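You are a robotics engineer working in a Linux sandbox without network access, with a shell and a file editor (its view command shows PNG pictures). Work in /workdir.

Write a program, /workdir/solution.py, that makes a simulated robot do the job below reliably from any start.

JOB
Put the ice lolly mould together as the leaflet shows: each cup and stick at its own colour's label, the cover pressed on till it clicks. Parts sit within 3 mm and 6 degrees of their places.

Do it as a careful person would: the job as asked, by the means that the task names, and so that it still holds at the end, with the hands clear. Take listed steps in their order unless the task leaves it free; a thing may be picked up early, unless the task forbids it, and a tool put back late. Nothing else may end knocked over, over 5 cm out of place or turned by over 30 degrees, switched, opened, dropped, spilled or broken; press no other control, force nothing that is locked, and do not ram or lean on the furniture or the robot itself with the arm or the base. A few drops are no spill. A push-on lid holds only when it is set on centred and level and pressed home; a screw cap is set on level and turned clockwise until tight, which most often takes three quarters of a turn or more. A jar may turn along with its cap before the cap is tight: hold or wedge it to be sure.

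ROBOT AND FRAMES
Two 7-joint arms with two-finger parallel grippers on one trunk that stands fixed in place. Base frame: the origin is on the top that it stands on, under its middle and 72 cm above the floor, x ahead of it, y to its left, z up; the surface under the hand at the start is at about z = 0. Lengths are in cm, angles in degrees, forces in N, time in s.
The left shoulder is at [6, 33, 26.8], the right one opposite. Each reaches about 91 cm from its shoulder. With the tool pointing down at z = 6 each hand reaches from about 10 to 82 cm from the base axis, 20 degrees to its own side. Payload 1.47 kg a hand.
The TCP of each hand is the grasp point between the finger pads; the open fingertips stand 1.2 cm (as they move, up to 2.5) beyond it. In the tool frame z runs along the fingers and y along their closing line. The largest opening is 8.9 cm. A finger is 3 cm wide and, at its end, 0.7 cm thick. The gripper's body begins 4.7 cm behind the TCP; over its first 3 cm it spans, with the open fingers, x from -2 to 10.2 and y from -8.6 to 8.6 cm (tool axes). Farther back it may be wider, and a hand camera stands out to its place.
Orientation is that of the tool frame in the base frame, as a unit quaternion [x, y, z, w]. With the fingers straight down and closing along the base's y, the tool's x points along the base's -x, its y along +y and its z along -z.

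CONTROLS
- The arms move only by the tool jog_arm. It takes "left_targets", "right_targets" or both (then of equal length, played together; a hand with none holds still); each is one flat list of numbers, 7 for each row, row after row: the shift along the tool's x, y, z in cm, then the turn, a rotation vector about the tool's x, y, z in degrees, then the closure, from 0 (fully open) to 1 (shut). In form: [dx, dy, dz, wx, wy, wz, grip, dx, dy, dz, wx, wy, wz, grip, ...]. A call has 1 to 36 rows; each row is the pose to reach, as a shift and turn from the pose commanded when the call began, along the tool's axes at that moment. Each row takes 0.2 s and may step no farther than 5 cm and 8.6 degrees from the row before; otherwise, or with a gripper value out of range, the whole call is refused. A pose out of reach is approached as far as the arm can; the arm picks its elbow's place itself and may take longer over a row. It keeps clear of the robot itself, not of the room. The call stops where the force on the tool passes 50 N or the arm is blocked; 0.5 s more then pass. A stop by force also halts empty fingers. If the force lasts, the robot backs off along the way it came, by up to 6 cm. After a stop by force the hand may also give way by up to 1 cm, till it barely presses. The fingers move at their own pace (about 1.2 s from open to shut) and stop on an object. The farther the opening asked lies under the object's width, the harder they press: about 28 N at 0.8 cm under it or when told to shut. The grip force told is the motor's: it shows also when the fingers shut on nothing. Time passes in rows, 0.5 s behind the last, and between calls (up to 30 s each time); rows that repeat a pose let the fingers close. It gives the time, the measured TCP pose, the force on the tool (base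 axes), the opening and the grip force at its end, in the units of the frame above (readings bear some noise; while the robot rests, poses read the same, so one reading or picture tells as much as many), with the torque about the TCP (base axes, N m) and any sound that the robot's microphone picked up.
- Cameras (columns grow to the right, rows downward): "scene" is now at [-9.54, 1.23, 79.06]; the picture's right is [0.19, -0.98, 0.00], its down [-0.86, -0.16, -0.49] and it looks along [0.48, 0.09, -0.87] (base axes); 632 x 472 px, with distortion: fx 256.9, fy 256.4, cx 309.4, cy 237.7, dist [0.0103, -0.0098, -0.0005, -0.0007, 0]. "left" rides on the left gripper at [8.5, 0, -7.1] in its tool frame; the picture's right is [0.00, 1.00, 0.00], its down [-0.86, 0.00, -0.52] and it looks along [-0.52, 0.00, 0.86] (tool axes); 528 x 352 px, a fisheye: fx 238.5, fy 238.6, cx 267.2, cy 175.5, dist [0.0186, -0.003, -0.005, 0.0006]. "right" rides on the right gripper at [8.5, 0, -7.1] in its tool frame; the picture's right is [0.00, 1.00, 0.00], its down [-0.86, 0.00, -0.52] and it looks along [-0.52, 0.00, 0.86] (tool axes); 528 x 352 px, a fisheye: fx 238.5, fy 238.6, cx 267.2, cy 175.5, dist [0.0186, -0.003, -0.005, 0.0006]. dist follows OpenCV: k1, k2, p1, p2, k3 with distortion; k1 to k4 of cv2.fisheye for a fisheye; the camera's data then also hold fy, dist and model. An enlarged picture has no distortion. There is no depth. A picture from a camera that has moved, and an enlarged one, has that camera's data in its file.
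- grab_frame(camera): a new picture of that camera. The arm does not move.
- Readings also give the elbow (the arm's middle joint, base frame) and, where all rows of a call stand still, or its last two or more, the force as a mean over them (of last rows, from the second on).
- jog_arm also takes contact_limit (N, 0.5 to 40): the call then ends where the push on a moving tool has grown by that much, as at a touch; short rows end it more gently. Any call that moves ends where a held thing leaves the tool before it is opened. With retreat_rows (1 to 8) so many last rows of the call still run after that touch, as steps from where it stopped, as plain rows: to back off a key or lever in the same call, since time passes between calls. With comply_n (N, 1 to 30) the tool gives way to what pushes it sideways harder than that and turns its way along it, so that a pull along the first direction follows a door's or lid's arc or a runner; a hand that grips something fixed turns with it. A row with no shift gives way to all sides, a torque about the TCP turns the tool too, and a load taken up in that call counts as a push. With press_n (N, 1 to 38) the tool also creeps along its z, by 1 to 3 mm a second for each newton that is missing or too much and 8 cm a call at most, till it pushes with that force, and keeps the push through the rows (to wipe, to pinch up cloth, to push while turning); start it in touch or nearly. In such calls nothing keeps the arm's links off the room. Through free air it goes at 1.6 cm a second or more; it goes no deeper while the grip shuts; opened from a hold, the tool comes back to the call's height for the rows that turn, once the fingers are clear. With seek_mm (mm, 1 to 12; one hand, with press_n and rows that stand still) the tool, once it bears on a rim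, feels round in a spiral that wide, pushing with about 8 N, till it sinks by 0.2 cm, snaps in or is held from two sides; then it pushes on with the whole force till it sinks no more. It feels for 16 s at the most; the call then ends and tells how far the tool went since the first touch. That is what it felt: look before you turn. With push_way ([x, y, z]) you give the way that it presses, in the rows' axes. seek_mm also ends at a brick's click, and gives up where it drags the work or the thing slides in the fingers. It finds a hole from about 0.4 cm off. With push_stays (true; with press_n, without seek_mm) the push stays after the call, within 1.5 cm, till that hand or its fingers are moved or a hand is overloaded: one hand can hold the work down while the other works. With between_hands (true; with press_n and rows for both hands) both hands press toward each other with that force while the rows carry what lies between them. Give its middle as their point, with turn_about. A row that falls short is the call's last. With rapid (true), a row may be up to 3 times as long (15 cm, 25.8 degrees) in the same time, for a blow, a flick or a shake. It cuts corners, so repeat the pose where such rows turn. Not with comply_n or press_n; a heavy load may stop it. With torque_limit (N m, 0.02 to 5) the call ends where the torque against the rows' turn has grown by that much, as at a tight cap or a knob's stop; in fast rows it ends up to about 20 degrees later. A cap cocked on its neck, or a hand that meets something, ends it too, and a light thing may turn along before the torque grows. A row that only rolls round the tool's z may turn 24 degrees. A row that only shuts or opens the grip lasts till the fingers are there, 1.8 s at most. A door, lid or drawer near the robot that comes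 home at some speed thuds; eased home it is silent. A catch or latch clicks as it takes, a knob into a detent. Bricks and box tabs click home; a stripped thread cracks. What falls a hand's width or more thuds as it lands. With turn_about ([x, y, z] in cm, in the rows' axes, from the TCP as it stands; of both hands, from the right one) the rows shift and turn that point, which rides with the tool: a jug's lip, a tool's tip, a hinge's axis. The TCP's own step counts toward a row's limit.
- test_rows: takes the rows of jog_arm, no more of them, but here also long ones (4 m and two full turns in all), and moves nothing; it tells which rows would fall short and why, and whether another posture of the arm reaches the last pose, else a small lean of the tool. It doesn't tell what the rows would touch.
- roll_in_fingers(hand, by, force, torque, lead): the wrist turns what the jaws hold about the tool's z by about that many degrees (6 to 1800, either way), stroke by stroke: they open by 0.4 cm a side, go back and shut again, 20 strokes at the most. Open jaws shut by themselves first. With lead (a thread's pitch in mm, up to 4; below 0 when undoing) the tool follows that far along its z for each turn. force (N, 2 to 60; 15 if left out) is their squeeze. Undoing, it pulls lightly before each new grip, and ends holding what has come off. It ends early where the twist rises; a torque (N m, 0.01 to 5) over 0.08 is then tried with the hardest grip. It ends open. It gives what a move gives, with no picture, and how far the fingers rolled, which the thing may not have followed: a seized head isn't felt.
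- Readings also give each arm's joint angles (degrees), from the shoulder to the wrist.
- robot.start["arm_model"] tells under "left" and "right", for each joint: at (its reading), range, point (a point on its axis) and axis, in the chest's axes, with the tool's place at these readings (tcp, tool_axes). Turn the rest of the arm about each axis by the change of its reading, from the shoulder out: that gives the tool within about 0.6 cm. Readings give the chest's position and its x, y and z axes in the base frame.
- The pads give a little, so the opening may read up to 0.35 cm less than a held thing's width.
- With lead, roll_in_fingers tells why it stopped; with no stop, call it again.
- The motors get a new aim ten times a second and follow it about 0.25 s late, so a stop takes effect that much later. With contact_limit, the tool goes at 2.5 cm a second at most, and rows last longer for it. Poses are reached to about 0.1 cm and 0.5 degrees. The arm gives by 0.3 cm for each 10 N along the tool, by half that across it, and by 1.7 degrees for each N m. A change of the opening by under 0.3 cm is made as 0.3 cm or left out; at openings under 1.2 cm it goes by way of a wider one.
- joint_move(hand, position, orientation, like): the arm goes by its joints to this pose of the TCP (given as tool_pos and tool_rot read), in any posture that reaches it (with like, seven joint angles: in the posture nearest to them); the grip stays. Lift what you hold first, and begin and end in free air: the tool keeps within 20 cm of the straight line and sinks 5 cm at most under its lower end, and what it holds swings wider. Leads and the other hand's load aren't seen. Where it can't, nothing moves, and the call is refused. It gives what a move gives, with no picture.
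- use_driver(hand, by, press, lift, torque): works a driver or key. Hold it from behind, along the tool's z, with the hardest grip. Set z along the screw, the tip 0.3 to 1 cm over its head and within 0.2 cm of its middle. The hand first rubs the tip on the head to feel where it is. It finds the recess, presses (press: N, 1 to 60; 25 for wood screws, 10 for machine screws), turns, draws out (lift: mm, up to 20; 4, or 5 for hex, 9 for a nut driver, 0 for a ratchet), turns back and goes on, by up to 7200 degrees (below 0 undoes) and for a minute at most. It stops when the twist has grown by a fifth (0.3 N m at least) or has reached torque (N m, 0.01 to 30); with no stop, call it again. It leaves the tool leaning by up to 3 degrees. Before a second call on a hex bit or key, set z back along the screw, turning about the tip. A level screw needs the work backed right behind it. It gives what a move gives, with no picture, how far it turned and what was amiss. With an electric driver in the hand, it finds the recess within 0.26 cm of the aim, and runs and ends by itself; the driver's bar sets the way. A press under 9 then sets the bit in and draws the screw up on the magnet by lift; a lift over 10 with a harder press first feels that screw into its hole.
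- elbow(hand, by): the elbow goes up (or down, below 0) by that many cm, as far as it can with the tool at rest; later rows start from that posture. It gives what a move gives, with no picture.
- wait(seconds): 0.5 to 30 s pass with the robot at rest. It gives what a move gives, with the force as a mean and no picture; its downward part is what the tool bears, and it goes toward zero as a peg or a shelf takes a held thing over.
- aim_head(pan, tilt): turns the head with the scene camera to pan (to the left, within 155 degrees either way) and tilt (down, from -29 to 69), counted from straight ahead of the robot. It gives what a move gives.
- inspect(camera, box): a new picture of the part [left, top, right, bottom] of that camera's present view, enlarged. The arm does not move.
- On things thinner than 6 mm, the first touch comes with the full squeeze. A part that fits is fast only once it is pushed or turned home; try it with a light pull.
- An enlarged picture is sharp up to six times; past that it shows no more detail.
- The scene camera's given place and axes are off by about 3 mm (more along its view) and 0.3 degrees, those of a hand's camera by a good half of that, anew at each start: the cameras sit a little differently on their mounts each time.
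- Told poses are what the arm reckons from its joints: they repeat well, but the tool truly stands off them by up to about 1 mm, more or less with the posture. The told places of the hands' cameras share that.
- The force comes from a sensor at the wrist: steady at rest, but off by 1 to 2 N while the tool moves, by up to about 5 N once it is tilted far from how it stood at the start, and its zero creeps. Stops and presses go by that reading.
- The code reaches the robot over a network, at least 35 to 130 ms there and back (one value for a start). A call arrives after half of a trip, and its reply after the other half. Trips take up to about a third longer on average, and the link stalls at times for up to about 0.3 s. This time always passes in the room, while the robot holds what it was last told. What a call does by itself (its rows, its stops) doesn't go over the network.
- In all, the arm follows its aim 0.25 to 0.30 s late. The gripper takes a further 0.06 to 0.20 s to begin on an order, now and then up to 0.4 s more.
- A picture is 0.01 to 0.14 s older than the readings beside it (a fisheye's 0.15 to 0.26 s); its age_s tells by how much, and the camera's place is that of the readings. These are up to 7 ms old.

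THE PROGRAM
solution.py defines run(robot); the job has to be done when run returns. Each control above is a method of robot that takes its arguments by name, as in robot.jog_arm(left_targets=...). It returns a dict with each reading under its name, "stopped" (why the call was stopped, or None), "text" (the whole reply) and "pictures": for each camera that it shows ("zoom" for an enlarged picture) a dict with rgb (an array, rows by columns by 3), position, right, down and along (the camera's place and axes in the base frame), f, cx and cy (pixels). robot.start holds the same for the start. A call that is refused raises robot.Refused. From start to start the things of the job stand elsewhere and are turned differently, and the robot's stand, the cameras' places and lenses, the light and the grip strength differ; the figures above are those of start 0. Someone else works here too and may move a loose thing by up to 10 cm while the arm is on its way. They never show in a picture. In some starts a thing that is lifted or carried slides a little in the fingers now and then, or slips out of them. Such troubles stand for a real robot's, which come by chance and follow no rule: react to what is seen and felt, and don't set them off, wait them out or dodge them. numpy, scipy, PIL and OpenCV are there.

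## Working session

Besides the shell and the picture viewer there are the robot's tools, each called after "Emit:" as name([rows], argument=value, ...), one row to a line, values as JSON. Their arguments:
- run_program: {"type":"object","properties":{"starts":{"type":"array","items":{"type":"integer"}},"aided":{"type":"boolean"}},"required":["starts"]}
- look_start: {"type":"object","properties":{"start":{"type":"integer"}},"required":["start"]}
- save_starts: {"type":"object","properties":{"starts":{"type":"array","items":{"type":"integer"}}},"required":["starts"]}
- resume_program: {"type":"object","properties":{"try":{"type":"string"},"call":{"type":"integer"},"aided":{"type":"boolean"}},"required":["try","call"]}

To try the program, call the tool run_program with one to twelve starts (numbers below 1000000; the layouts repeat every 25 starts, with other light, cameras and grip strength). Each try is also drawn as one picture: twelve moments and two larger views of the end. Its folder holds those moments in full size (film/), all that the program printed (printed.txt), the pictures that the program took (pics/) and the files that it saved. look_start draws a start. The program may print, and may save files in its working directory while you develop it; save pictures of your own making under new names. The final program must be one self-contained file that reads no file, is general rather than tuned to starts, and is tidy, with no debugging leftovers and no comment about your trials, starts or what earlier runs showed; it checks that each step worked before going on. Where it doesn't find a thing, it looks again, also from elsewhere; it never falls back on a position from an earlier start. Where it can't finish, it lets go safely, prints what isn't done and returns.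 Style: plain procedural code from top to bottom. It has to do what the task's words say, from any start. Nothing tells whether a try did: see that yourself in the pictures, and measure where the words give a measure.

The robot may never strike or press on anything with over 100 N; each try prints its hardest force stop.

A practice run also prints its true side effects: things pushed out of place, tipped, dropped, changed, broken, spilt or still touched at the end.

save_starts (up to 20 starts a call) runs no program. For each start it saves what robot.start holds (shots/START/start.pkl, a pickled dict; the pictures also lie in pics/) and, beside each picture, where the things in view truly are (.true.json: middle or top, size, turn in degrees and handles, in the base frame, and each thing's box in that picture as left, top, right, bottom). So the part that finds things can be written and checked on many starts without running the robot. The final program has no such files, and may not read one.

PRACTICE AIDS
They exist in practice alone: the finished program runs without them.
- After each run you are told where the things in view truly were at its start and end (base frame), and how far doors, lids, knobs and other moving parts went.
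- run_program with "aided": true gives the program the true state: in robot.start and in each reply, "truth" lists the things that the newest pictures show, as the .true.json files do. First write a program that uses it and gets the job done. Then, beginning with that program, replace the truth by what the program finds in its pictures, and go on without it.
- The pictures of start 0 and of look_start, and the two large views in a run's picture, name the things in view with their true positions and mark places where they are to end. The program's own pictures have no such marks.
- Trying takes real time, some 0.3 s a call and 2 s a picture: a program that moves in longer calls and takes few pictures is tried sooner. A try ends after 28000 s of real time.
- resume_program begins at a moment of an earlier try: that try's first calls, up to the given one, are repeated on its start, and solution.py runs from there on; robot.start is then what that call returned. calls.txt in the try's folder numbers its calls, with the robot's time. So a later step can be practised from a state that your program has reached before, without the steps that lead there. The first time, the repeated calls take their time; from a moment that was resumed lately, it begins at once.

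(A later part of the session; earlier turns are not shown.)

```bash
cd /workdir && cat src/p4_arms.py
```

```text
# ---------------------------------------------------------------- what is known

HANDS = ('left', 'right')
rig = {}      # the robot, the model of each arm, the table and the closure last asked of each hand
now = {}      # the newest readings
things = {}   # the pose of each thing that has been found and is not held, by name
places = {}   # where each part belongs, in the rack's frame
mounted = []  # the parts that have been put there
loads = {}    # for a hand that holds a part: the part's name and its pose in the tool frame
lost = set()  # the things that are no longer where they were last seen
sounds = []   # what the microphone has picked up


class Setback(Exception):
    """A step has not worked."""


class Blocked(Setback):
    """An arm cannot go where it should, and has stayed where it was."""


def kind_of(name):
    return name.split()[-1]


def colour_of(name):
    return name.split()[0] if ' ' in name else None


def other(hand):
    return HANDS[hand == 'left']


def tool(hand):
    pose = shift(*now[hand + '_tool_pos'])
    pose[:3, :3] = Rotation.from_quat(now[hand + '_tool_rot']).as_matrix()
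    return pose


def joints(hand):
    return np.array(now[hand + '_joint angles'], float)


def width(hand):
    return now[hand + '_grip_width']


# ---------------------------------------------------------------- the arms and the room they need

# The right arm as rods (link, from, to, radius), measured from the shoulder with the joints at FOLDED.
# The left arm is its mirror image.
FOLDED = np.array([0, 0, 0, 180, 0, 0, 0.0])
RODS = ((0, (0, -1.5, 0), (0, 5, 0), 5.0), (1, (0, 8.5, 0), (0, 8.5, 9), 5.0), (1, (0, 8.5, 9), (0, 0, 15), 5.0),
        (2, (0, 0, 15), (0, 0, 23), 4.7), (2, (5.2, 2, 29.3), (5.2, -7.5, 29.3), 4.6),
        (3, (5.2, -8, 29.3), (13, -8, 19), 4.5), (3, (13, -8, 19), (13, 2, 17), 4.5),
        (4, (13, 0, 17), (13, 0, 7), 4.5), (4, (13, -4.5, 4), (13, -4.5, -5), 3.9),
        (5, (13, 1.5, -5), (20.6, 0, -3.5), 4.1), (5, (20.6, 0, -3.5), (20.6, 0, -13), 4.1))
MAST = (((0, 0, 1), (0, 0, 3), 6.5), ((-9, 0, 9), (5.5, 0, 9), 3.6), ((-1, 0, 11), (-16, 0, 72), 3.8),
        ((-16, 0, 76), (-11, 0, 80), 8.0))
ARM_ROOM, HAND_ROOM, WAY_ROOM = 1.5, 0.5, 1.2
LOOSE_TOP = 10.0  # nothing that may be moved about stands higher
# The walls stand this far off the table; the side wall gives way to a barred window behind its jamb.
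WALL, JAMB, BARS = 1.5, -61.0, 8.0


def beads(start, end, radius):
    """A rod as a row of spheres: x, y, z and radius."""
    count = 2 + int(np.linalg.norm(np.subtract(end, start)) / radius)
    return np.linspace([*start, radius], [*end, radius], count)


def hand_spheres(opening):
    tip, gap = tip_reach(opening), opening / 2
    finger = [(x, gap + 0.35, tip - back, 0.35) for x in (-1.25, 0, 1.25) for back in (0.35, 1.5, 2.7, 3.85)]
    finger += [(0, gap + 0.8, tip - 1.5, 0.65), (0, gap + 0.8, tip - 2.7, 0.65), (0, gap + 1.3, tip - 4.4, 1.4)]
    side = [(0, gap + 2.8, tip - 6.3, 1.5), (0, gap / 2 + 3.6, -6.8, 1.7), (0, 1.7, -6.8, 2.6), (0, 1.3, -10, 3.2)]
    middle = [(0, 0, -13, 4.0), (-3.8, 0, -9.8, 2.4), (9.5, 0, -8, 2.4), (6, 0, -10.5, 1.5)]
    half = np.vstack([finger, np.add(side, [0, 0, 0, HAND_ROOM])])
    return np.vstack([half, half * [1, -1, 1, 1], np.add(middle, [0, 0, 0, HAND_ROOM])])


def links(arm, angles):
    """For each row of joint angles, the poses of the seven links and of the tool."""
    pose, poses = np.eye(4), []
    for j in range(7):
        step = np.tile(np.eye(4), (len(angles), 1, 1))
        turns = np.outer(angles[:, j] - arm['at'][j], arm['axis'][j])
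        step[:, :3, :3] = Rotation.from_rotvec(turns, degrees=True).as_matrix()
        step[:, :3, 3] = arm['point'][j] - step[:, :3, :3] @ arm['point'][j]
        pose = pose @ step
        poses.append(pose)
    return np.stack(poses + [pose @ arm['tool']], 1)


def model_arm(hand):
    model, chest = now['arm_model'][hand], shift(*now['chest position'])
    chest[:3, :3] = np.transpose(now['chest axes'])
    axes = np.array(model['axis']) @ chest[:3, :3].T
    arm = {'at': np.array(model['at']), 'range': np.array(model['range']), 'point': carry(chest, model['point']),
           'axis': axes / np.linalg.norm(axes, axis=1, keepdims=True), 'tool': tool(hand),
           'side': np.sign(axes[0, 2]), 'link': [], 'spheres': []}
    folded = inverse(links(arm, FOLDED[None])[0]) @ shift(*arm['point'][0])
    for link, start, end, radius in RODS:
        for sphere in beads(start, end, radius + ARM_ROOM):
            arm['link'].append(link)
            arm['spheres'].append([*carry(folded[link], sphere[:3] * [1, arm['side'], 1]), sphere[3]])
    return arm


def spheres(hand, angles, opening, load=None):
    """For each row of joint angles, the centres of spheres that fill the arm and its load; their radii and links."""
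    arm, local = rig[hand], [hand_spheres(opening)]
    for centre, half in SHAPES[kind_of(load[0])]['blocks'] if load else ():
        corners = list(itertools.product(*[np.linspace(-h, h, 2 + int(h / 1.5)) for h in half]))
        local.append(np.column_stack([carry(load[1] @ centre, corners), np.zeros(len(corners))]))
    local = np.vstack([arm['spheres']] + local)
    link = np.array(arm['link'] + [7] * (len(local) - len(arm['link'])))
    poses = links(arm, angles)[:, link]
    return np.einsum('nsij,sj->nsi', poses[..., :3, :3], local[:, :3]) + poses[..., :3, 3], local[:, 3], link


def clearance(hand, angles, opening, load=None, target=None, mate=None, floor=0.0):
    """For each row of joint angles, the room that is left round the arm, and round the hand with its load.

    The thing named `target` does not count. `mate` holds the postures of the other arm, if not its present one.
    """
    centres, radii, link = spheres(hand, angles, opening, load)
    x, y, z = np.moveaxis(carry(inverse(rig['table']), centres), -1, 0)
    gaps = np.min([z - floor, WALL - x, y + BARS, np.hypot(np.maximum(JAMB - x, 0), np.maximum(y + WALL, 0))], 0)
    low = z - radii < 33
    for name, pose in things.items():
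        for centre, half in SHAPES[kind_of(name)]['blocks'] if name != target else ():
            beyond = np.abs(carry(inverse(pose @ centre), centres[low])) - half
            gap = np.linalg.norm(np.maximum(beyond, 0), axis=1) + np.minimum(beyond.max(1), 0)
            gaps[low] = np.minimum(gaps[low], gap)
    fixed = [beads(*carry(turn(z=now['head pan, tilt'][0]), rod[:2]), rod[2]) for rod in MAST]
    fixed += [beads(rig[side]['point'][0] * [1, 1, 0], rig[side]['point'][0], 7.5) for side in HANDS]
    for posture in [joints(other(hand))] if mate is None else mate:
        balls, sizes, _ = spheres(other(hand), posture[None], width(other(hand)), loads.get(other(hand)))
        fixed.append(np.column_stack([balls[0], sizes]))
    fixed = np.vstack(fixed)
    for k in np.flatnonzero(link >= 1):
        others = fixed if link[k] >= 3 else fixed[np.linalg.norm(fixed[:, :2] - rig[hand]['point'][0, :2], axis=1) > 1]
        gaps[:, k] = np.minimum(gaps[:, k], (cdist(centres[:, k], others[:, :3]) - others[:, 3]).min(1))
    upper, lower = link <= 2, link >= 5
    between = np.linalg.norm(centres[:, lower, None] - centres[:, None, upper], axis=-1) - radii[upper] + ARM_ROOM
    gaps[:, lower] = np.minimum(gaps[:, lower], between.min(2))
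    gaps -= radii
    return gaps[:, link < 7].min(1), gaps[:, link == 7].min(1)


def solve(arm, angles, goals, rounds):
    """Leads each row of joint angles to its goal for the tool; also tells which got there within their ranges."""
    for _ in range(rounds):
        poses = links(arm, angles)
        tips = poses[:, 7, :3, 3]
        twist = Rotation.from_matrix(goals[:, :3, :3] @ poses[:, 7, :3, :3].transpose(0, 2, 1)).as_rotvec()
        error = np.hstack([(goals[:, :3, 3] - tips) / 30, twist])
        axes = np.einsum('njab,jb->nja', poses[:, :7, :3, :3], arm['axis'])
        points = np.einsum('njab,jb->nja', poses[:, :7, :3, :3], arm['point']) + poses[:, :7, :3, 3]
        rates = np.concatenate([np.cross(axes, tips[:, None] - points) / 30, axes], 2)
        step = (rates @ np.linalg.solve(rates.transpose(0, 2, 1) @ rates + 1e-3 * np.eye(6), error[..., None]))[..., 0]
        angles = angles + np.degrees(step / np.maximum(1, np.abs(step).max(1, keepdims=True) / 0.5))
        angles[:, 6] = (angles[:, 6] + 180) % 360 - 180
    margin = np.array([8, 4, 8, 2, 8, 6, 10])
    inside = ((angles > arm['range'][:, 0] + margin) & (angles < arm['range'][:, 1] - margin)).all(1)
    return angles, inside & (angles[:, 3] > 38) & (np.abs(error).max(1) < 1e-3)


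def rate_ways(hand, ways, opening, load=None, target=None, mate=None, tries=30):
    """Finds postures for each way, which is a row of tool poses to be passed in straight lines.

    Gives the cost of each way (infinite where it is blocked or out of reach) and the joint angles at its poses.
    Where a way leads down, the load is meant to touch and does not count. After setbacks chance has a part in
    the costs, so that a new attempt goes about it differently.
    """
    arm, ways, random = rig[hand], np.array(ways), rig['random']
    goals = np.repeat(ways, tries, 0)
    wrists = goals[:, 0, :3, 3] - 20 * goals[:, 0, :3, 2] - arm['point'][0]
    seeds = np.tile([0, -10, 0, 120, 0, 70, 0.0], (len(goals), 1))
    seeds[2::6, 3:6], seeds[5::6, 3:6] = (150, 160, -60), (150, -160, -60)
    wild = np.tile(np.linspace(0, 1.4, tries), len(ways))[:, None]
    swivel = 45 * wild * random.normal(size=(len(goals), 1))
    seeds += swivel * [1, 0, -1, 0, 0, 0, 0] + wild * random.normal(size=seeds.shape) * [15, 20, 15, 10, 30, 15, 90]
    seeds[:, 0] += arm['side'] * heading(wrists.T)
    seeds[1::tries] = joints(hand)
    angles, good = solve(arm, seeds, goals[:, 0], 25)
    costs = (np.abs(angles - joints(hand)) @ [2, 2, 2, 1, 1, 1, 0.5] + np.abs(angles) @ [0, 0, 1, 0, 2, 0, 0]) / 100
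    rows, room = np.flatnonzero(good), np.full(len(goals), 4.0)
    postures = np.repeat(angles[:, None], ways.shape[1], 1)
    for k in range(ways.shape[1]):
        if len(rows):
            before = postures[rows, max(k - 1, 0)]
            postures[rows, k], good = solve(arm, before, goals[rows, k], 6)
            aloft = ways[0, k, 2, 3] > ways[0, 0, 2, 3] - 1
            arm_room, hand_room = clearance(hand, postures[rows, k], opening, load if aloft else None, target, mate)
            room[rows] = np.minimum(room[rows], np.minimum(arm_room, 2 * hand_room + 1))
            rows = rows[good & (np.abs(postures[rows, k] - before).max(1) < 45) & (arm_room > 0) & (hand_room > 0.05)]
    costs = np.where(np.isin(np.arange(len(goals)), rows), costs + 4 - room, np.inf).reshape(len(ways), tries)
    costs += 1.5 * rig['setbacks'] * (random.uniform(size=costs.shape) + 2 * random.uniform(size=(len(ways), 1)))
    return costs.min(1), postures[costs.argmin(1) + tries * np.arange(len(ways))]


def is_free(hand, goal, target):
    """Whether there is room for the hand at a pose that it is to reach in a straight line."""
    angles, _ = solve(rig[hand], joints(hand)[None], goal[None], 12)
    return min(clearance(hand, angles, width(hand), None, target))[0] > -0.3


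def line(start, end, count=4):
    """Poses from one to another, for poses that are turned alike."""
    return list(np.linspace(start, end, count))


def route(hand, goal):
    """Postures between which the joints can move in straight lines, from the present one to `goal`."""
    limits, random, ends = (rig[hand]['range'] + [10, -10]).T, rig['random'], np.array([joints(hand), goal])

    def room(angles):
        return np.minimum(*clearance(hand, angles, width(hand), loads.get(hand), floor=LOOSE_TOP))

    def free_part(a, b):
        angles = np.linspace(a, b, 2 + int(np.abs(b - a) @ [1, 1, 0.7, 0.7, 0.4, 0.4, 0.2] / 2.5))
        needed = np.minimum((end_room - 0.1 + 0.03 * cdist(angles, ends)).min(1), WAY_ROOM)
        for k in range(0, len(angles), 25):
            free = room(angles[k:k + 25]) >= needed[k:k + 25]
            if not free.all():
                return angles[max(k + np.argmin(free) - 3, 0)], False
        return b, True

    end_room, trees = room(ends), [[end] for end in ends[:, None]]
    for attempt in range(400):
        aim = ends[1]
        if attempt:
            aim = ends[0] + random.uniform(size=7 if attempt % 3 == 0 else 1) * (ends[1] - ends[0])
            aim = np.clip(aim + random.uniform(3, min(10 + attempt, 60)) * random.normal(size=7), *limits)
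        for tree in trees[::-1 if attempt % 2 else 1]:
            branch = min(tree, key=lambda branch: np.linalg.norm(branch[-1] - aim))
            aim, arrived = free_part(branch[-1], aim)
            tree.append(np.vstack([branch, aim]))
        if arrived:
            rest, stops = list(trees[0][-1][1:]) + list(trees[1][-1][-2::-1]), [ends[0]]
            while rest:
                k = next((k for k in range(len(rest) - 1, 0, -1) if free_part(stops[-1], rest[k])[1]), 0)
                stops, rest = stops + [rest[k]], rest[k + 1:]
            return stops
    raise Blocked(f'the {hand} arm finds no free way')


# ---------------------------------------------------------------- moving


def call(control, **arguments):
    try:
        reply = getattr(rig['robot'], control)(**arguments)
    except rig['robot'].Refused as refusal:
        raise Blocked(f'{control} was refused: {refusal}') from None
    now.update(reply)
    sounds.extend(line for line in reply['text'].splitlines() if line.startswith('heard'))
    return reply


def is_holding(hand, across):
    return max(across - 0.45, across / 2) < width(hand)


def check_loads():
    for hand, (name, pose) in list(loads.items()):
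        if not is_holding(hand, rig[hand]['holding']):
            del loads[hand]
            lost.add(name)
            raise Setback(f'the {name} has slipped out of the fingers')


def travel(hand, goal):
    stops = route(hand, goal)
    for start, end in zip(stops, stops[1:]):
        count = 1 + int((np.abs(end - start) / [45, 45, 45, 45, 70, 70, 180]).max())
        for angles in np.linspace(start, end, count + 1)[1:]:
            pose = links(rig[hand], angles[None])[0, 7]
            reply = call('joint_move', hand=hand, position=pose[:3, 3].tolist(), like=angles.tolist(),
                         orientation=Rotation.from_matrix(pose[:3, :3]).as_quat().tolist())
            rig[hand]['aim'] = tool(hand) if reply['stopped'] else pose
            check_loads()
            if reply['stopped'] or apart(tool(hand), pose)[0] > 1:
                raise Setback(f'the {hand} arm was stopped on its way: {reply["stopped"]}')


def slide(hand, goal, pace=2.0, **limits):
    """Moves the tool in a straight line, by `pace` for each row."""
    step = inverse(rig[hand]['aim']) @ goal
    move = np.r_[step[:3, 3], turn_of(step)]
    count = min(1 + int(max(np.linalg.norm(move[:3]) / pace, np.linalg.norm(move[3:]) / 5)), 36)
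    rows = [[*move * (k + 1) / count, rig[hand]['closure']] for k in range(count)]
    reply = call('jog_arm', **{hand + '_targets': np.ravel(rows).tolist()}, **limits)
    rig[hand]['aim'] = tool(hand) if reply['stopped'] else goal
    check_loads()
    return reply


def set_opening(hand, opening):
    rig[hand]['closure'] = float(np.clip(1 - opening / OPEN, 0, 1))
    call('jog_arm', **{hand + '_targets': [0, 0, 0, 0, 0, 0, rig[hand]['closure']] * 2})


def rise(hand, height=14.0):
    """Lifts a hand straight up until its fingertips and what it holds are at least this high."""
    centres, radii, link = spheres(hand, joints(hand)[None], width(hand), loads.get(hand))
    lacking = height - (centres[0, :, 2] - radii)[link == 7].min()
    if lacking > 0.5:
        slide(hand, shift(z=lacking) @ tool(hand))


def park(hand, mate=()):
    """Raises an arm on its own side, where it hides nothing and leaves room for these postures of the other."""
    options = np.array([[swing, lean, 0, 45 + lean, 0, 135, roll] for swing in range(-140, 141, 10)
                        for lean in (-15, 0) for roll in (np.clip(joints(hand)[6], -150, 150), -90, 0, 90)], float)
    costs = 1 + np.abs(options - joints(hand)).sum(1) / 100
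    if tool(hand)[2, 3] > 55:
        options, costs = np.vstack([joints(hand), options]), np.r_[0, costs]
    room = np.minimum(*clearance(hand, options, width(hand), loads.get(hand), mate=[joints(other(hand)), *mate]))
    best = options[np.argmin(costs + np.abs(options[:, 0] + 25) / 30 - 4 * np.minimum(room, 2.5))]
    if np.abs(best - joints(hand)).max() > 12:
        rise(hand)
        travel(hand, best)


def best_way(hand, ways, opening, load=None, target=None, mate=None):
    """Of several ways, the cheapest: its cost, its number and the joint angles at its poses."""
    costs, postures = rate_ways(hand, ways, opening, load, target, mate)
    best = int(np.argmin(costs))
    return costs[best], best, postures[best]


def start_way(hand, ways, opening, target=None, extra=0.0):
    """Parks the other arm and goes to the start of the best of these ways; gives its number, or None."""
    for mate in ([], None):
        costs, postures = rate_ways(hand, ways, opening, loads.get(hand), target, mate)
        best = int(np.argmin(costs + extra))
        if not np.isfinite(costs[best]):
            return None
        if mate is not None and other(hand) not in loads:
            with contextlib.suppress(Blocked):
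                park(other(hand), postures[best])
    travel(hand, postures[best, 0])
    return best
```

```bash
cd /workdir && cat src/p5_looking.py
```

```text
# ---------------------------------------------------------------- looking

DOWN = turn(x=180)
SURE = 0.55  # a thing is taken as seen when this share of its edges is found


def calibrate(hand):
    """How far a hand's camera is off its told place, from where it sees the fingers."""
    fingers, share = fit(rig['lenses'][hand], finger_shape(width(hand)), tool(hand), tool(hand),
                         [0.3, 0.3, 0.3, 0.02, 0.02, 0.02], 'dark', reach=0.5)
    return (inverse(tool(hand)) @ fingers)[:3, 3] * (share > 0.25)


def take_picture(camera, centre=None, radius=0.0):
    """A new picture; with `centre`, an enlarged one of what lies within `radius` of it."""
    if centre is None:
        picture = dict(call('grab_frame', camera=camera)['pictures'][camera])
    else:
        lens = rig['lenses'][camera]
        if camera in HANDS:
            centre = carry(rig[camera]['tool'] @ inverse(tool(camera)), centre)
        size = np.array(lens['rgb'].shape[1::-1])
        half = min(lens['f'] * np.arctan2(radius, np.linalg.norm(centre - lens['position'])), size.min() / 2)
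        half = half * (size / size.min() if camera == 'scene' else 1)
        middle = np.clip(project(lens, centre), half, size - half)
        box = np.r_[middle - half, middle + half].round().astype(int).tolist()
        picture = dict(call('inspect', camera=camera, box=box)['pictures']['zoom'])
    if camera in HANDS:
        picture['position'] = picture['position'] - tool(camera)[:3, :3] @ rig[camera]['offset']
    return picture


def close_up(camera, name, pose):
    """An enlarged picture of a thing that is at this pose."""
    points = np.vstack([body['points'] for body in SHAPES[kind_of(name)]['solids']])
    low, high = points.min(0), points.max(0)
    return take_picture(camera, carry(pose, (low + high) / 2), np.linalg.norm(high - low) / 2)


def shape_of(name, pose):
    if name == 'rack' and 'cover' in mounted:
        return COVERED_RACK
    if kind_of(name) == 'stick' and slope(pose[:3, 2]) < 30:
        return SLOTTED_STICK
    return SHAPES[kind_of(name)]


def screens(name, pose):
    """The shapes and poses of all that may hide a thing which is at this pose."""
    poses = {other_name: other_pose for other_name, other_pose in things.items() if other_name != name}
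    if name == 'rack':
        poses.update({part: pose @ places[part] for part in mounted})
        if 'cover' in mounted:
            del poses['cover']
    poses.update({part: tool(hand) @ held for hand, (part, held) in loads.items() if part != name})
    return ([(SHAPES[kind_of(part)], at) for part, at in poses.items() if np.linalg.norm(at[:2, 3] - pose[:2, 3]) < 30]
            + [(hand_shape(width(hand)), tool(hand)) for hand in HANDS if tool(hand)[2, 3] < 55])


def nearest_way_round(pose, like):
    """The parts look the same after half a turn about their own z."""
    return min(pose, pose @ turn(z=180), key=lambda option: apart(option, like)[1])


def note(name, pose):
    things[name] = pose
    if name == 'rack':
        things.update({part: pose @ places[part] for part in mounted})


def refit(picture, name, pose, reach):
    return fit_resting(picture, shape_of(name, pose), pose, colour_of(name), screens(name, pose), reach)


def measure(picture, name):
    """Measures exactly where a thing is, in an enlarged picture."""
    pose, share = refit(picture, name, things[name], 0.5)
    if share < SURE:
        raise Setback(f'the {name} has been moved')
    note(name, pose)


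def is_plausible(picture, name, pose):
    """Whether the thing would be on the table, and neither a drawing in the leaflet nor a part of the mould."""
    middle = carry(pose, SHAPES[kind_of(name)]['solids'][0]['points'].mean(0))
    x, y, _ = carry(inverse(rig['table']), middle)
    if not (-TABLE_SIZE[0] < x < 0 < y < TABLE_SIZE[1]):
        return False
    solids = [(SHAPES[kind_of(part)], things[part]) for part in ['leaflet'] + mounted * (name != 'rack')
              if part in things and part != name and colour_of(part) in (None, colour_of(name))]
    return not screened(picture['position'], middle[None], solids, -1.0)[0]


def locate(picture, name):
    """Seeks a thing all over a picture. Gives its likeliest pose and the share of its edges that show there."""
    if kind_of(name) in OUTLINES:
        starts = [pose for _, pose in large_guesses(picture, kind_of(name))[:4]]
    else:
        starts = []
        for options in small_guesses(picture, colour_of(name)):
            least = max(0.3, options[0][0] - 0.12)
            starts += [pose for overlap, kind, pose in options if kind == kind_of(name) and overlap > least][:4]
    if name in things:
        starts = [things[name]] + [nearest_way_round(pose, things[name]) for pose in starts]
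    fits = [refit(picture, name, pose, 1.0) for pose in starts if is_plausible(picture, name, pose)]
    return max(fits, key=lambda result: result[1], default=(None, 0.0))


def sight(picture, name):
    """Finds a thing anew where it should show, and tells whether it still is about where it was."""
    pose, share = locate(picture, name)
    if share < SURE:
        lost.add(name)
        raise Setback(f'the {name} is not where it was')
    distance, angle = apart(pose, things[name])
    note(name, pose)
    return distance < 2.5 and angle < 20


def look_round(picture, name):
    """Notes anew where the loose things near one are, as far as the picture shows them well."""
    for neighbour, pose in list(things.items()):
        if neighbour not in (name, 'leaflet', *mounted) and apart(pose, things[name])[0] < 22:
            if in_frame(picture, project(picture, carry(pose, [0, 0, 4])), 20):
                pose, share = locate(picture, neighbour)
                if share > 0.75:
                    note(neighbour, pose)


def go_and_look(poses, hands):
    """Brings the hand that gets there most easily to one of these poses; gives that hand, if there is one."""
    ways = [[pose] for pose in poses]
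    for hand in sorted(hands, key=lambda hand: best_way(hand, ways, width(hand), loads.get(hand), mate=[])[0]):
        if start_way(hand, ways, width(hand)) is not None:
            return hand
    return None


def survey(needed):
    """Looks over the table for all loose things, and then from other places till the needed one is found."""
    for hand in HANDS:
        if hand not in loads:
            park(hand)
    held = [name for name, _ in loads.values()]
    sought, shares = [name for name in ['rack', *PARTS, 'wood stand'] if name not in mounted + held], {}

    def examine(picture):
        for name in sought:
            pose, share = locate(picture, name)
            if share > shares.get(name, SURE):
                shares[name] = share
                note(name, pose)
                lost.discard(name)

    for y in (25, 55, 85):
        examine(take_picture('scene', carry(rig['table'], [-40, y, 3]), 32))
    last = things[needed][:2, 3] if needed in things else np.zeros(2)
    spots = [carry(rig['table'], [x, y, 28]) for x in (-32, -55) for y in (20, 45, 70, 95)]
    for spot in sorted(spots, key=lambda spot: np.linalg.norm(spot[:2] - last)):
        if needed not in shares:
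            hand = go_and_look([shift(*spot) @ turn(z=yaw) @ DOWN for yaw in range(0, 360, 45)], list(loads) or HANDS)
            if hand:
                examine(take_picture(hand))
    if needed not in shares:
        raise Setback(f'the {needed} is nowhere to be seen')


def read_labels(picture):
    """Notes where each part belongs, if the picture shows the four labels."""
    rack = things['rack']
    side = np.sign(carry(inverse(rack), picture['position'])[1])
    spots = carry(rack, [[(hole + x, side * LABEL_Y, LABEL_Z + z) for x in np.linspace(-1.4, 1.4, 9)
                          for z in (-0.3, 0, 0.3)] for hole in HOLES])
    pixels = project(picture, spots)
    hidden = screened(picture['position'], spots.reshape(-1, 3), screens('rack', rack)).reshape(len(HOLES), -1)
    shown = in_frame(picture, pixels) & ~hidden
    matches = {colour: (read(tint(picture, colour), pixels) * shown).mean(1) for colour in COLOURS}
    order = max(itertools.permutations(COLOURS), key=lambda order: sum(matches[c][k] for k, c in enumerate(order)))
    own = sorted(matches[colour][k] for k, colour in enumerate(order))
    if own[1] > 0.2 and sum(own) > 0.8 * np.sum(list(matches.values())):
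        places['cover'] = shift(z=RACK_TOP)
        for colour, hole in zip(order, HOLES):
            places[colour + ' cup'] = shift(hole, 0, RACK_TOP - CUP_RIM)
            places[colour + ' stick'] = shift(hole, 0, RACK_TOP + COVER_TOP - BLADE)


def find_places():
    """The labels are on one long side of the rack: tries the head's camera, then a hand's from either side."""
    picture = close_up('scene', 'rack', things['rack'])
    sight(picture, 'rack')
    read_labels(picture)
    near = np.sign(carry(inverse(things['rack']), picture['position'])[1])
    for side in (-near, near):
        if not places:
            poses = [things['rack'] @ shift(y=side * LABEL_Y) @ turn(z=90 * side + yaw) @ shift(out, 0, 20) @ DOWN
                     for yaw in (-20, 0, 20) for out in rig['random'].uniform([0, 3], [3, 6])]
            hand = go_and_look(poses, HANDS)
            if hand:
                sight(take_picture(hand), 'rack')
                read_labels(close_up(hand, 'rack', things['rack']))
    if not places:
        raise Setback('the labels cannot be read')
```

```bash
cd /workdir && cat src/p1_shapes.py src/p2_vision.py
```

```text
"""Puts the ice lolly mould together: cups into the rack, cover on, sticks in.

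Lengths are in cm and angles in degrees. A pose is a 4 x 4 matrix in the base frame.
"""
import contextlib
import itertools

import cv2
import numpy as np
from scipy.spatial import ConvexHull
from scipy.spatial.distance import cdist
from scipy.spatial.transform import Rotation

# ---------------------------------------------------------------- poses

UP = np.array([0.0, 0.0, 1.0])


def shift(x=0.0, y=0.0, z=0.0):
    pose = np.eye(4)
    pose[:3, 3] = x, y, z
    return pose


def turn(x=0.0, y=0.0, z=0.0):
    """The pose that turns by this rotation vector."""
    pose = np.eye(4)
    pose[:3, :3] = Rotation.from_rotvec([x, y, z], degrees=True).as_matrix()
    return pose


def inverse(pose):
    return np.linalg.inv(pose)


def carry(pose, points):
    return np.asarray(points, float) @ pose[:3, :3].T + pose[:3, 3]


def turn_of(pose):
    return Rotation.from_matrix(pose[:3, :3]).as_rotvec(degrees=True)


def apart(a, b):
    """The distance and the angle between two poses."""
    step = inverse(a) @ b
    return np.linalg.norm(step[:3, 3]), np.linalg.norm(turn_of(step))


def heading(vector):
    return np.degrees(np.arctan2(vector[1], vector[0]))


def slope(vector):
    """The angle between a unit vector and the vertical."""
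    return np.degrees(np.arccos(np.clip(vector[2], -1, 1)))


def on_table(x, y, yaw):
    return shift(x, y) @ turn(z=yaw)


# ---------------------------------------------------------------- shapes of the parts


def ring(half_x, half_y, radius, z, x=0.0, y=0.0):
    """The corners of a level rounded rectangle, anticlockwise."""
    corners = []
    for quarter, (sx, sy) in enumerate(((1, 1), (-1, 1), (-1, -1), (1, -1))):
        for angle in np.radians(90 * quarter + np.array([0, 30, 60, 90] if radius else [0])):
            corners.append([x + sx * (half_x - radius) + radius * np.cos(angle),
                            y + sy * (half_y - radius) + radius * np.sin(angle), z])
    return np.array(corners)


def solid(*rings):
    """A convex body, as its corners and its bounding planes."""
    points = np.vstack(rings)
    return {'points': points, 'planes': np.unique(ConvexHull(points).equations.round(4), axis=0)}


def slab(half_x, half_y, radius, low, high, x=0.0, y=0.0, bevel=0.0):
    levels = ((low, bevel), (low + bevel, 0), (high - bevel, 0), (high, bevel))
    return solid(*[ring(half_x - b, half_y - b, max(radius - b, 0), z, x, y) for z, b in levels])


def block(half_x, half_y, low, high, x=0.0, y=0.0):
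    """A box that the arms keep clear of: its centre and its half sizes."""
    return shift(x, y, (low + high) / 2), np.array([half_x, half_y, (high - low) / 2])


COLOURS = ('yellow', 'purple', 'green', 'orange')
PARTS = [colour + ' cup' for colour in COLOURS] + ['cover'] + [colour + ' stick' for colour in COLOURS]
HOLES = (-6.9, -2.3, 2.3, 6.9)
PINS = (-10.4, 10.4)
RACK_TOP, COVER_TOP, STAND_TOP = 7.0, 1.95, 5.8
CUP_RIM, CUP_TOP = 6.2, 7.6
BLADE, GUARD_TOP, STICK_TOP = 5.2, 5.6, 9.2
LABEL_Y, LABEL_Z = 3.62, 6.15
TABLE_SIZE = (80.0, 120.0)

# solids: convex pieces; loops: rims of holes in the top face; blocks: boxes to keep clear of.
SHAPES = {
    'rack': {
        'solids': [slab(12.0, 3.6, 0.6, 6.5, RACK_TOP, bevel=0.05), slab(12.0, 4.8, 0.9, 0, 0.4, bevel=0.05)]
        + [slab(0.25, 3.4, 0, 0.4, 6.5, x=x) for x in (-11.55, 11.55)]
        + [slab(0.4, 0.4, 0.39, RACK_TOP - 0.2, 9.4, x=x, bevel=0.15) for x in PINS],
        'loops': [ring(11.97, 3.57, 0.6, RACK_TOP)] + [ring(1.43, 2.53, 0, RACK_TOP, x=x) for x in HOLES],
        'blocks': [block(12.0, 3.6, 0, RACK_TOP), block(12.0, 4.8, 0, 0.4)]
        + [block(0.4, 0.4, RACK_TOP, 9.4, x=x) for x in PINS]},
    'cover': {
        'solids': [slab(11.7, 2.8, 0.6, 1.45, COVER_TOP, bevel=0.05)]
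        + [slab(1.1, 2.4, 0.4, 0, 1.45, x=x) for x in PINS],
        'loops': [ring(11.65, 2.75, 0.55, COVER_TOP)] + [ring(0.38, 0.88, 0, COVER_TOP, x=x) for x in HOLES]
        + [ring(0.23, 0.73, 0, COVER_TOP - 0.15, x=x) for x in HOLES]
        + [ring(0.6, 0.6, 0.59, COVER_TOP, x=x) for x in PINS],
        'blocks': [block(11.7, 2.8, 0, COVER_TOP)]},
    'cup': {
        'solids': [slab(1.66, 2.76, 0.3, CUP_RIM, CUP_TOP, bevel=0.05),
                   solid(ring(1.16, 2.12, 0.3, 0), ring(1.32, 2.4, 0.3, CUP_RIM))],
        'loops': [ring(1.1, 2.2, 0.3, CUP_TOP)],
        'blocks': [block(1.65, 2.75, CUP_RIM, CUP_TOP), block(1.25, 2.3, 0, CUP_RIM)]},
    'stick': {
        'solids': [slab(1.4, 2.4, 0.8, BLADE, GUARD_TOP, bevel=0.05),
                   solid(ring(0.5, 1.1, 0.4, GUARD_TOP), ring(0.5, 1.1, 0.4, STICK_TOP - 0.2),
                         ring(0.3, 0.9, 0.2, STICK_TOP)),
                   slab(0.15, 0.65, 0, 0.5, BLADE), solid(ring(0.15, 0.35, 0, 0), ring(0.15, 0.65, 0, 0.5))],
        'loops': [],
        'blocks': [block(1.4, 2.4, BLADE, GUARD_TOP), block(0.5, 1.1, GUARD_TOP, STICK_TOP),
                   block(0.15, 0.65, 0, BLADE)]},
    'stand': {
        'solids': [slab(10.5, 2.8, 0, 4.6, STAND_TOP)]
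        + [slab(0.6, 2.6, 0, 0, 4.6, x=x) for x in (-9.9, 9.9)]
        + [slab(0.6, 4.0, 0, 0, 1.2, x=x) for x in (-9.9, 9.9)],
        'loops': [],
        'blocks': [block(10.5, 2.8, 0, STAND_TOP)] + [block(0.6, 4.0, 0, 1.2, x=x) for x in (-9.9, 9.9)]},
    'leaflet': {
        'solids': [solid(ring(21.0, 0.05, 0, 0, y=-9.5), ring(21.0, 0.05, 0, 26.5, y=5.3))],
        'loops': [],
        'blocks': [(shift(0, -2.1, 13.25) @ turn(x=-29.2) @ shift(y=2), np.array([21.0, 2.2, 15.4])),
                   block(21.0, 4.5, 0, 26.5, y=6.5), block(21.0, 6.0, 0, 10.0, y=3.0)]},
}
# What shows of the rack with its cover on, and of a stick in a slot.
COVERED_RACK = {
    'solids': SHAPES['rack']['solids'] + [solid(body['points'] + RACK_TOP * UP) for body in SHAPES['cover']['solids']],
    'loops': [loop + RACK_TOP * UP for loop in SHAPES['cover']['loops']] + SHAPES['rack']['loops'][:1]}
SLOTTED_STICK = {'solids': SHAPES['stick']['solids'][:2], 'loops': []}

# ---------------------------------------------------------------- shape of a hand

OPEN = 8.9


def tip_reach(opening):
    """How far the fingertips stand beyond the TCP; they swing on links 5.5 cm long."""
    return np.sqrt(5.5 ** 2 - ((opening - 1.8) / 2) ** 2) - 3.0


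def finger_shape(opening):
    """Both fingers in the tool frame: the plates, then the ribs on their backs."""
    tip, upright = tip_reach(opening), turn(x=90)
    layers = ((1.59, 2.1, 0.4, 0.2, 0.69, 2.1), (1.51, 2.0, 0.4, 0.0, 0.2, 2.11), (0.8, 2.6, 0.6, 0.7, 1.45, 3.4))
    return {'loops': [], 'solids': [
        solid(*[carry(upright, ring(hx, hz, radius, side * (opening / 2 + depth), y=tip - back))
                for depth in (inner, outer)])
        for hx, hz, radius, inner, outer, back in layers for side in (-1, 1)]}


def hand_shape(opening):
    """All of a hand that its own camera has to look past: the fingers, their links and the palm."""
    tip, gap = tip_reach(opening), opening / 2
    arms = [solid(ring(1.3, 1.2, 0, tip - 3.0, y=side * (gap + 1.3)), ring(1.3, 1.8, 0, tip - 6, y=side * (gap + 2.4)),
                  ring(1.3, 2.5, 0, -7, y=side * (gap / 2 + 3))) for side in (-1, 1)]
    return {'loops': [], 'solids': finger_shape(opening)['solids'] + arms + [solid(ring(2.3, 5, 0, -4.7), ring(3.7, 4, 0, -15))]}

# ---------------------------------------------------------------- pictures


def project(picture, points):
    """The pixels at which points of the base frame show."""
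    offset = np.asarray(points, float) - picture['position']
    x, y, z = (offset @ picture[axis] for axis in ('right', 'down', 'along'))
    k = picture.get('dist')
    if picture.get('model') == 'fisheye':
        radius = np.hypot(x, y) + 1e-9
        angle = np.arctan2(radius, z)
        scale = angle * np.polyval([k[3], k[2], k[1], k[0], 1], angle ** 2) / radius
        x, y = x * scale, y * scale
    else:
        x, y = x / np.maximum(z, 0.1), y / np.maximum(z, 0.1)
        if k is not None:
            r2 = np.minimum(x * x + y * y, 3.0)
            scale = np.polyval([k[4], k[1], k[0], 1], r2)
            x, y = (x * scale + 2 * k[2] * x * y + k[3] * (r2 + 2 * x * x),
                    y * scale + 2 * k[3] * x * y + k[2] * (r2 + 2 * y * y))
    return np.stack([picture['cx'] + picture['f'] * x, picture['cy'] + picture.get('fy', picture['f']) * y], -1) - 0.5


def in_frame(picture, pixels, margin=2):
    rows, columns = picture['rgb'].shape[:2]
    inside = ((pixels >= margin) & (pixels <= [columns - 1 - margin, rows - 1 - margin])).all(-1)
    if picture.get('model') == 'fisheye':
        inside &= np.linalg.norm(pixels - [picture['cx'], picture['cy']], axis=-1) < 0.48 * columns - margin
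    return inside


def read(image, pixels):
    """The image's values at a two-dimensional array of pixels."""
    pixels = np.clip(pixels, -1e4, 1e4).astype(np.float32)
    return cv2.remap(image, pixels[..., 0], pixels[..., 1], cv2.INTER_LINEAR)


def ramp(values, zero, one):
    return np.clip((values - zero) / (one - zero), 0, 1)


def tint(picture, name):
    """A map of how well each pixel matches a colour; it is kept with the picture."""
    if name not in picture:
        rgb = cv2.GaussianBlur(picture['rgb'].astype(np.float32), (0, 0), 0.8)
        hue, saturation, value = cv2.split(cv2.cvtColor(rgb + 3, cv2.COLOR_RGB2HSV))
        red, green, blue = cv2.split(np.log(rgb + 8))
        if name in HUES:
            (first, low, high, last), (pale, rich) = HUES[name]
            picture[name] = (ramp(hue, first, low) * ramp(hue, last, high)
                             * ramp(saturation, pale, rich) * ramp(value, 10, 22))
        else:
            picture[name] = {'dark': ramp(value, 90, 40), 'red': red - green,
                             'grey': 2 * (green - red) + 0.5 * blue, 'wood': ramp(green - blue, 0.3, 0.5)}[name]
    return picture[name]


HUES = {'yellow': ((34, 41, 60, 68), (0.35, 0.6)), 'purple': ((235, 255, 310, 335), (0.15, 0.35)),
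        'green': ((62, 78, 125, 145), (0.2, 0.4)), 'orange': ((8, 15, 29, 36), (0.52, 0.78))}
# What is left of each colour where glare makes it pale, as weights of red, green and blue.
CASTS = {'yellow': (0, 1, -1), 'purple': (0, -1, 1), 'green': (-0.5, 1, -0.5), 'orange': (1, -1, 0)}

# ---------------------------------------------------------------- fitting a shape to its edges


def screened(eye, points, things, short=0.35):
    """Which lines of sight meet one of the (shape, pose) things at least `short` before their points."""
    hidden = np.zeros(len(points), bool)
    for shape, pose in things:
        back = inverse(pose)
        origin = carry(back, eye)
        rays = carry(back, points) - origin
        end = 1 - short / np.linalg.norm(rays, axis=1)
        for body in shape['solids']:
            normals, offsets = body['planes'][:, :3], body['planes'][:, 3]
            rate = rays @ normals.T + 1e-12
            meet = -(normals @ origin + offsets) / rate
            enter, leave = np.where(rate < 0, meet, 0).max(1), np.where(rate > 0, meet, np.inf).min(1)
            hidden |= enter < np.minimum(leave, end)
    return hidden


def edge_points(picture, shape, pose, others):
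    """Points on the shape's visible edges in its own frame, their outward directions, and which are on its outline."""
    eye = carry(inverse(pose), picture['position'])
    lines = [(loop, False) for loop in shape['loops'] if eye[2] > loop[0, 2]]
    for body in shape['solids']:
        rays = body['points'] - eye
        toward = (rays / np.linalg.norm(rays, axis=1, keepdims=True)).mean(0)
        flat = rays @ np.linalg.svd(toward[None])[2][1:].T / (rays @ toward)[:, None]
        lines.append((body['points'][cv2.convexHull(flat.astype(np.float32), returnPoints=False).ravel()], True))
    points, outward, is_rim = [], [], []
    for line, rim in lines:
        steps = np.roll(line, -1, 0) - line
        pixels = project(picture, carry(pose, line))
        lengths = np.minimum(np.linalg.norm(np.roll(pixels, -1, 0) - pixels, axis=1), 600) + 1e-6
        marks = np.arange(2, lengths.sum(), np.clip(lengths.sum() / 40, 2.5, 7))
        index = np.searchsorted(np.cumsum(lengths), marks)
        share = 1 - (np.cumsum(lengths)[index] - marks) / lengths[index]
        on_line = line[index] + share[:, None] * steps[index]
        across = np.cross(steps[index], on_line - eye)
        across /= np.linalg.norm(across, axis=1, keepdims=True) + 1e-12
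        points.append(on_line)
        outward.append(across * np.sign((across * (on_line - line.mean(0))).sum(1, keepdims=True)))
        is_rim.append(np.full(len(marks), rim))
    points, outward, is_rim = np.vstack(points), np.vstack(outward), np.concatenate(is_rim)
    world, beside = carry(pose, points), carry(pose, points + 0.08 * outward)
    keep = in_frame(picture, project(picture, world), 4)
    keep &= ~np.where(is_rim, screened(picture['position'], beside, [(shape, pose)], -1e3),
                      screened(picture['position'], world, [(shape, pose)], 0.5))
    for side in (-0.12, 0.12):
        keep &= ~screened(picture['position'], carry(pose, points + side * outward), others)
    return points[keep], outward[keep], is_rim[keep]


def edge_offsets(picture, pixels, normals, window, colour, is_rim):
    """How far along its normal the likeliest edge lies from each pixel, and how clear it is.

    On the outline, the colour has to fade outward.
    """
    steps = np.arange(-int(2.5 * window) - 4, int(2.5 * window) + 5)
    sideways = normals[:, ::-1] * [1.5, -1.5]
    lanes = [pixels[:, None] + k * sideways[:, None] + steps[:, None] * normals[:, None] for k in (-1, 0, 1)]
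    rgb = picture['rgb'].astype(np.float32)
    blur = max(0.8, window / 6)
    profile = cv2.GaussianBlur(sum(read(rgb, lane) for lane in lanes) / 3, (2 * int(3 * blur) + 1, 1), blur)
    strength = np.linalg.norm(np.gradient(profile, axis=1), axis=2) * blur
    clear = strength / (strength + 5)
    if colour:
        match, gap = sum(read(tint(picture, colour), lane) for lane in lanes) / 3, int(2.5 + blur)
        cast = profile @ CASTS.get(colour, (0, 0, 0))
        fades = [np.roll(values, gap, 1) - np.roll(values, -gap, 1) for values in (match, cast)]
        clear[is_rim] *= np.maximum(ramp(fades[0], 0.05, 0.5), 0.8 * ramp(fades[1], 3, 12))[is_rim]
    clear *= (strength >= np.roll(strength, 1, 1)) & (strength > np.roll(strength, -1, 1))
    best = 3 + np.argmax((clear * np.exp(-0.5 * (steps / window) ** 2))[:, 3:-3], 1)
    rows = np.arange(len(pixels))
    before, peak, after = (strength[rows, best + k] for k in (-1, 0, 1))
    fraction = np.clip(0.5 * (after - before) / (2 * peak - before - after + 1e-6), -0.5, 0.5)
    return steps[best] + fraction, clear[rows, best]


def fit(picture, shape, pose, frame, spread, colour=None, others=(), reach=0.6):
    """Moves a shape onto its edges in the picture.

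    It may shift along and turn about the axes of `frame` by about the six values of `spread`, and the edges
    are sought `reach` far. Gives the new pose and the share of its visible edges that were found.
    """
    scale = picture['f'] / np.linalg.norm(pose[:3, 3] - picture['position'])
    stiffness = np.diag(1 / np.square(spread))
    change, moved, found = np.zeros(6), pose, 0.0
    for window in np.geomspace(max(reach * scale, 3), 1.6, 6):
        points, outward, is_rim = edge_points(picture, shape, moved, others)
        if len(points) < 15:
            return pose, 0.0
        for _ in range(3):
            world = carry(moved, points)
            pixels = project(picture, world)
            rates = np.stack([project(picture, world + 0.01 * axis) - pixels for axis in np.eye(3)], 2) / 0.01
            normals = np.einsum('nij,nj->ni', rates, outward @ moved[:3, :3].T)
            normals /= np.linalg.norm(normals, axis=1, keepdims=True) + 1e-9
            offsets, clear = edge_offsets(picture, pixels, normals, window, colour, is_rim)
            pull = np.einsum('ni,nij->nj', normals, rates)
            lever = world - carry(frame, change[:3])
            rows = np.hstack([pull @ frame[:3, :3], np.radians(np.cross(lever, pull)) @ frame[:3, :3]])
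            step = np.zeros(6)
            for _ in range(3):
                weights = clear / (1 + ((offsets - rows @ step) / (0.6 * window)) ** 2) * 40 / window / len(points)
                step = np.linalg.solve(rows.T * weights @ rows + stiffness,
                                       rows.T * weights @ offsets - stiffness @ change)
            change += step
            moved = frame @ shift(*change[:3]) @ turn(*change[3:]) @ inverse(frame) @ pose
        found = np.mean((np.abs(offsets - rows @ step) < 1.0 + 0.025 * scale) & (clear > 0.3))
    return moved, float(found)


def fit_resting(picture, shape, pose, colour=None, others=(), reach=0.6, height=0.1):
    """Fits a thing that rests on something level: it may slide and turn about the vertical."""
    return fit(picture, shape, pose, shift(*pose[:3, 3]), [3, 3, height, 0.15, 0.15, 20], colour, others, reach)
```

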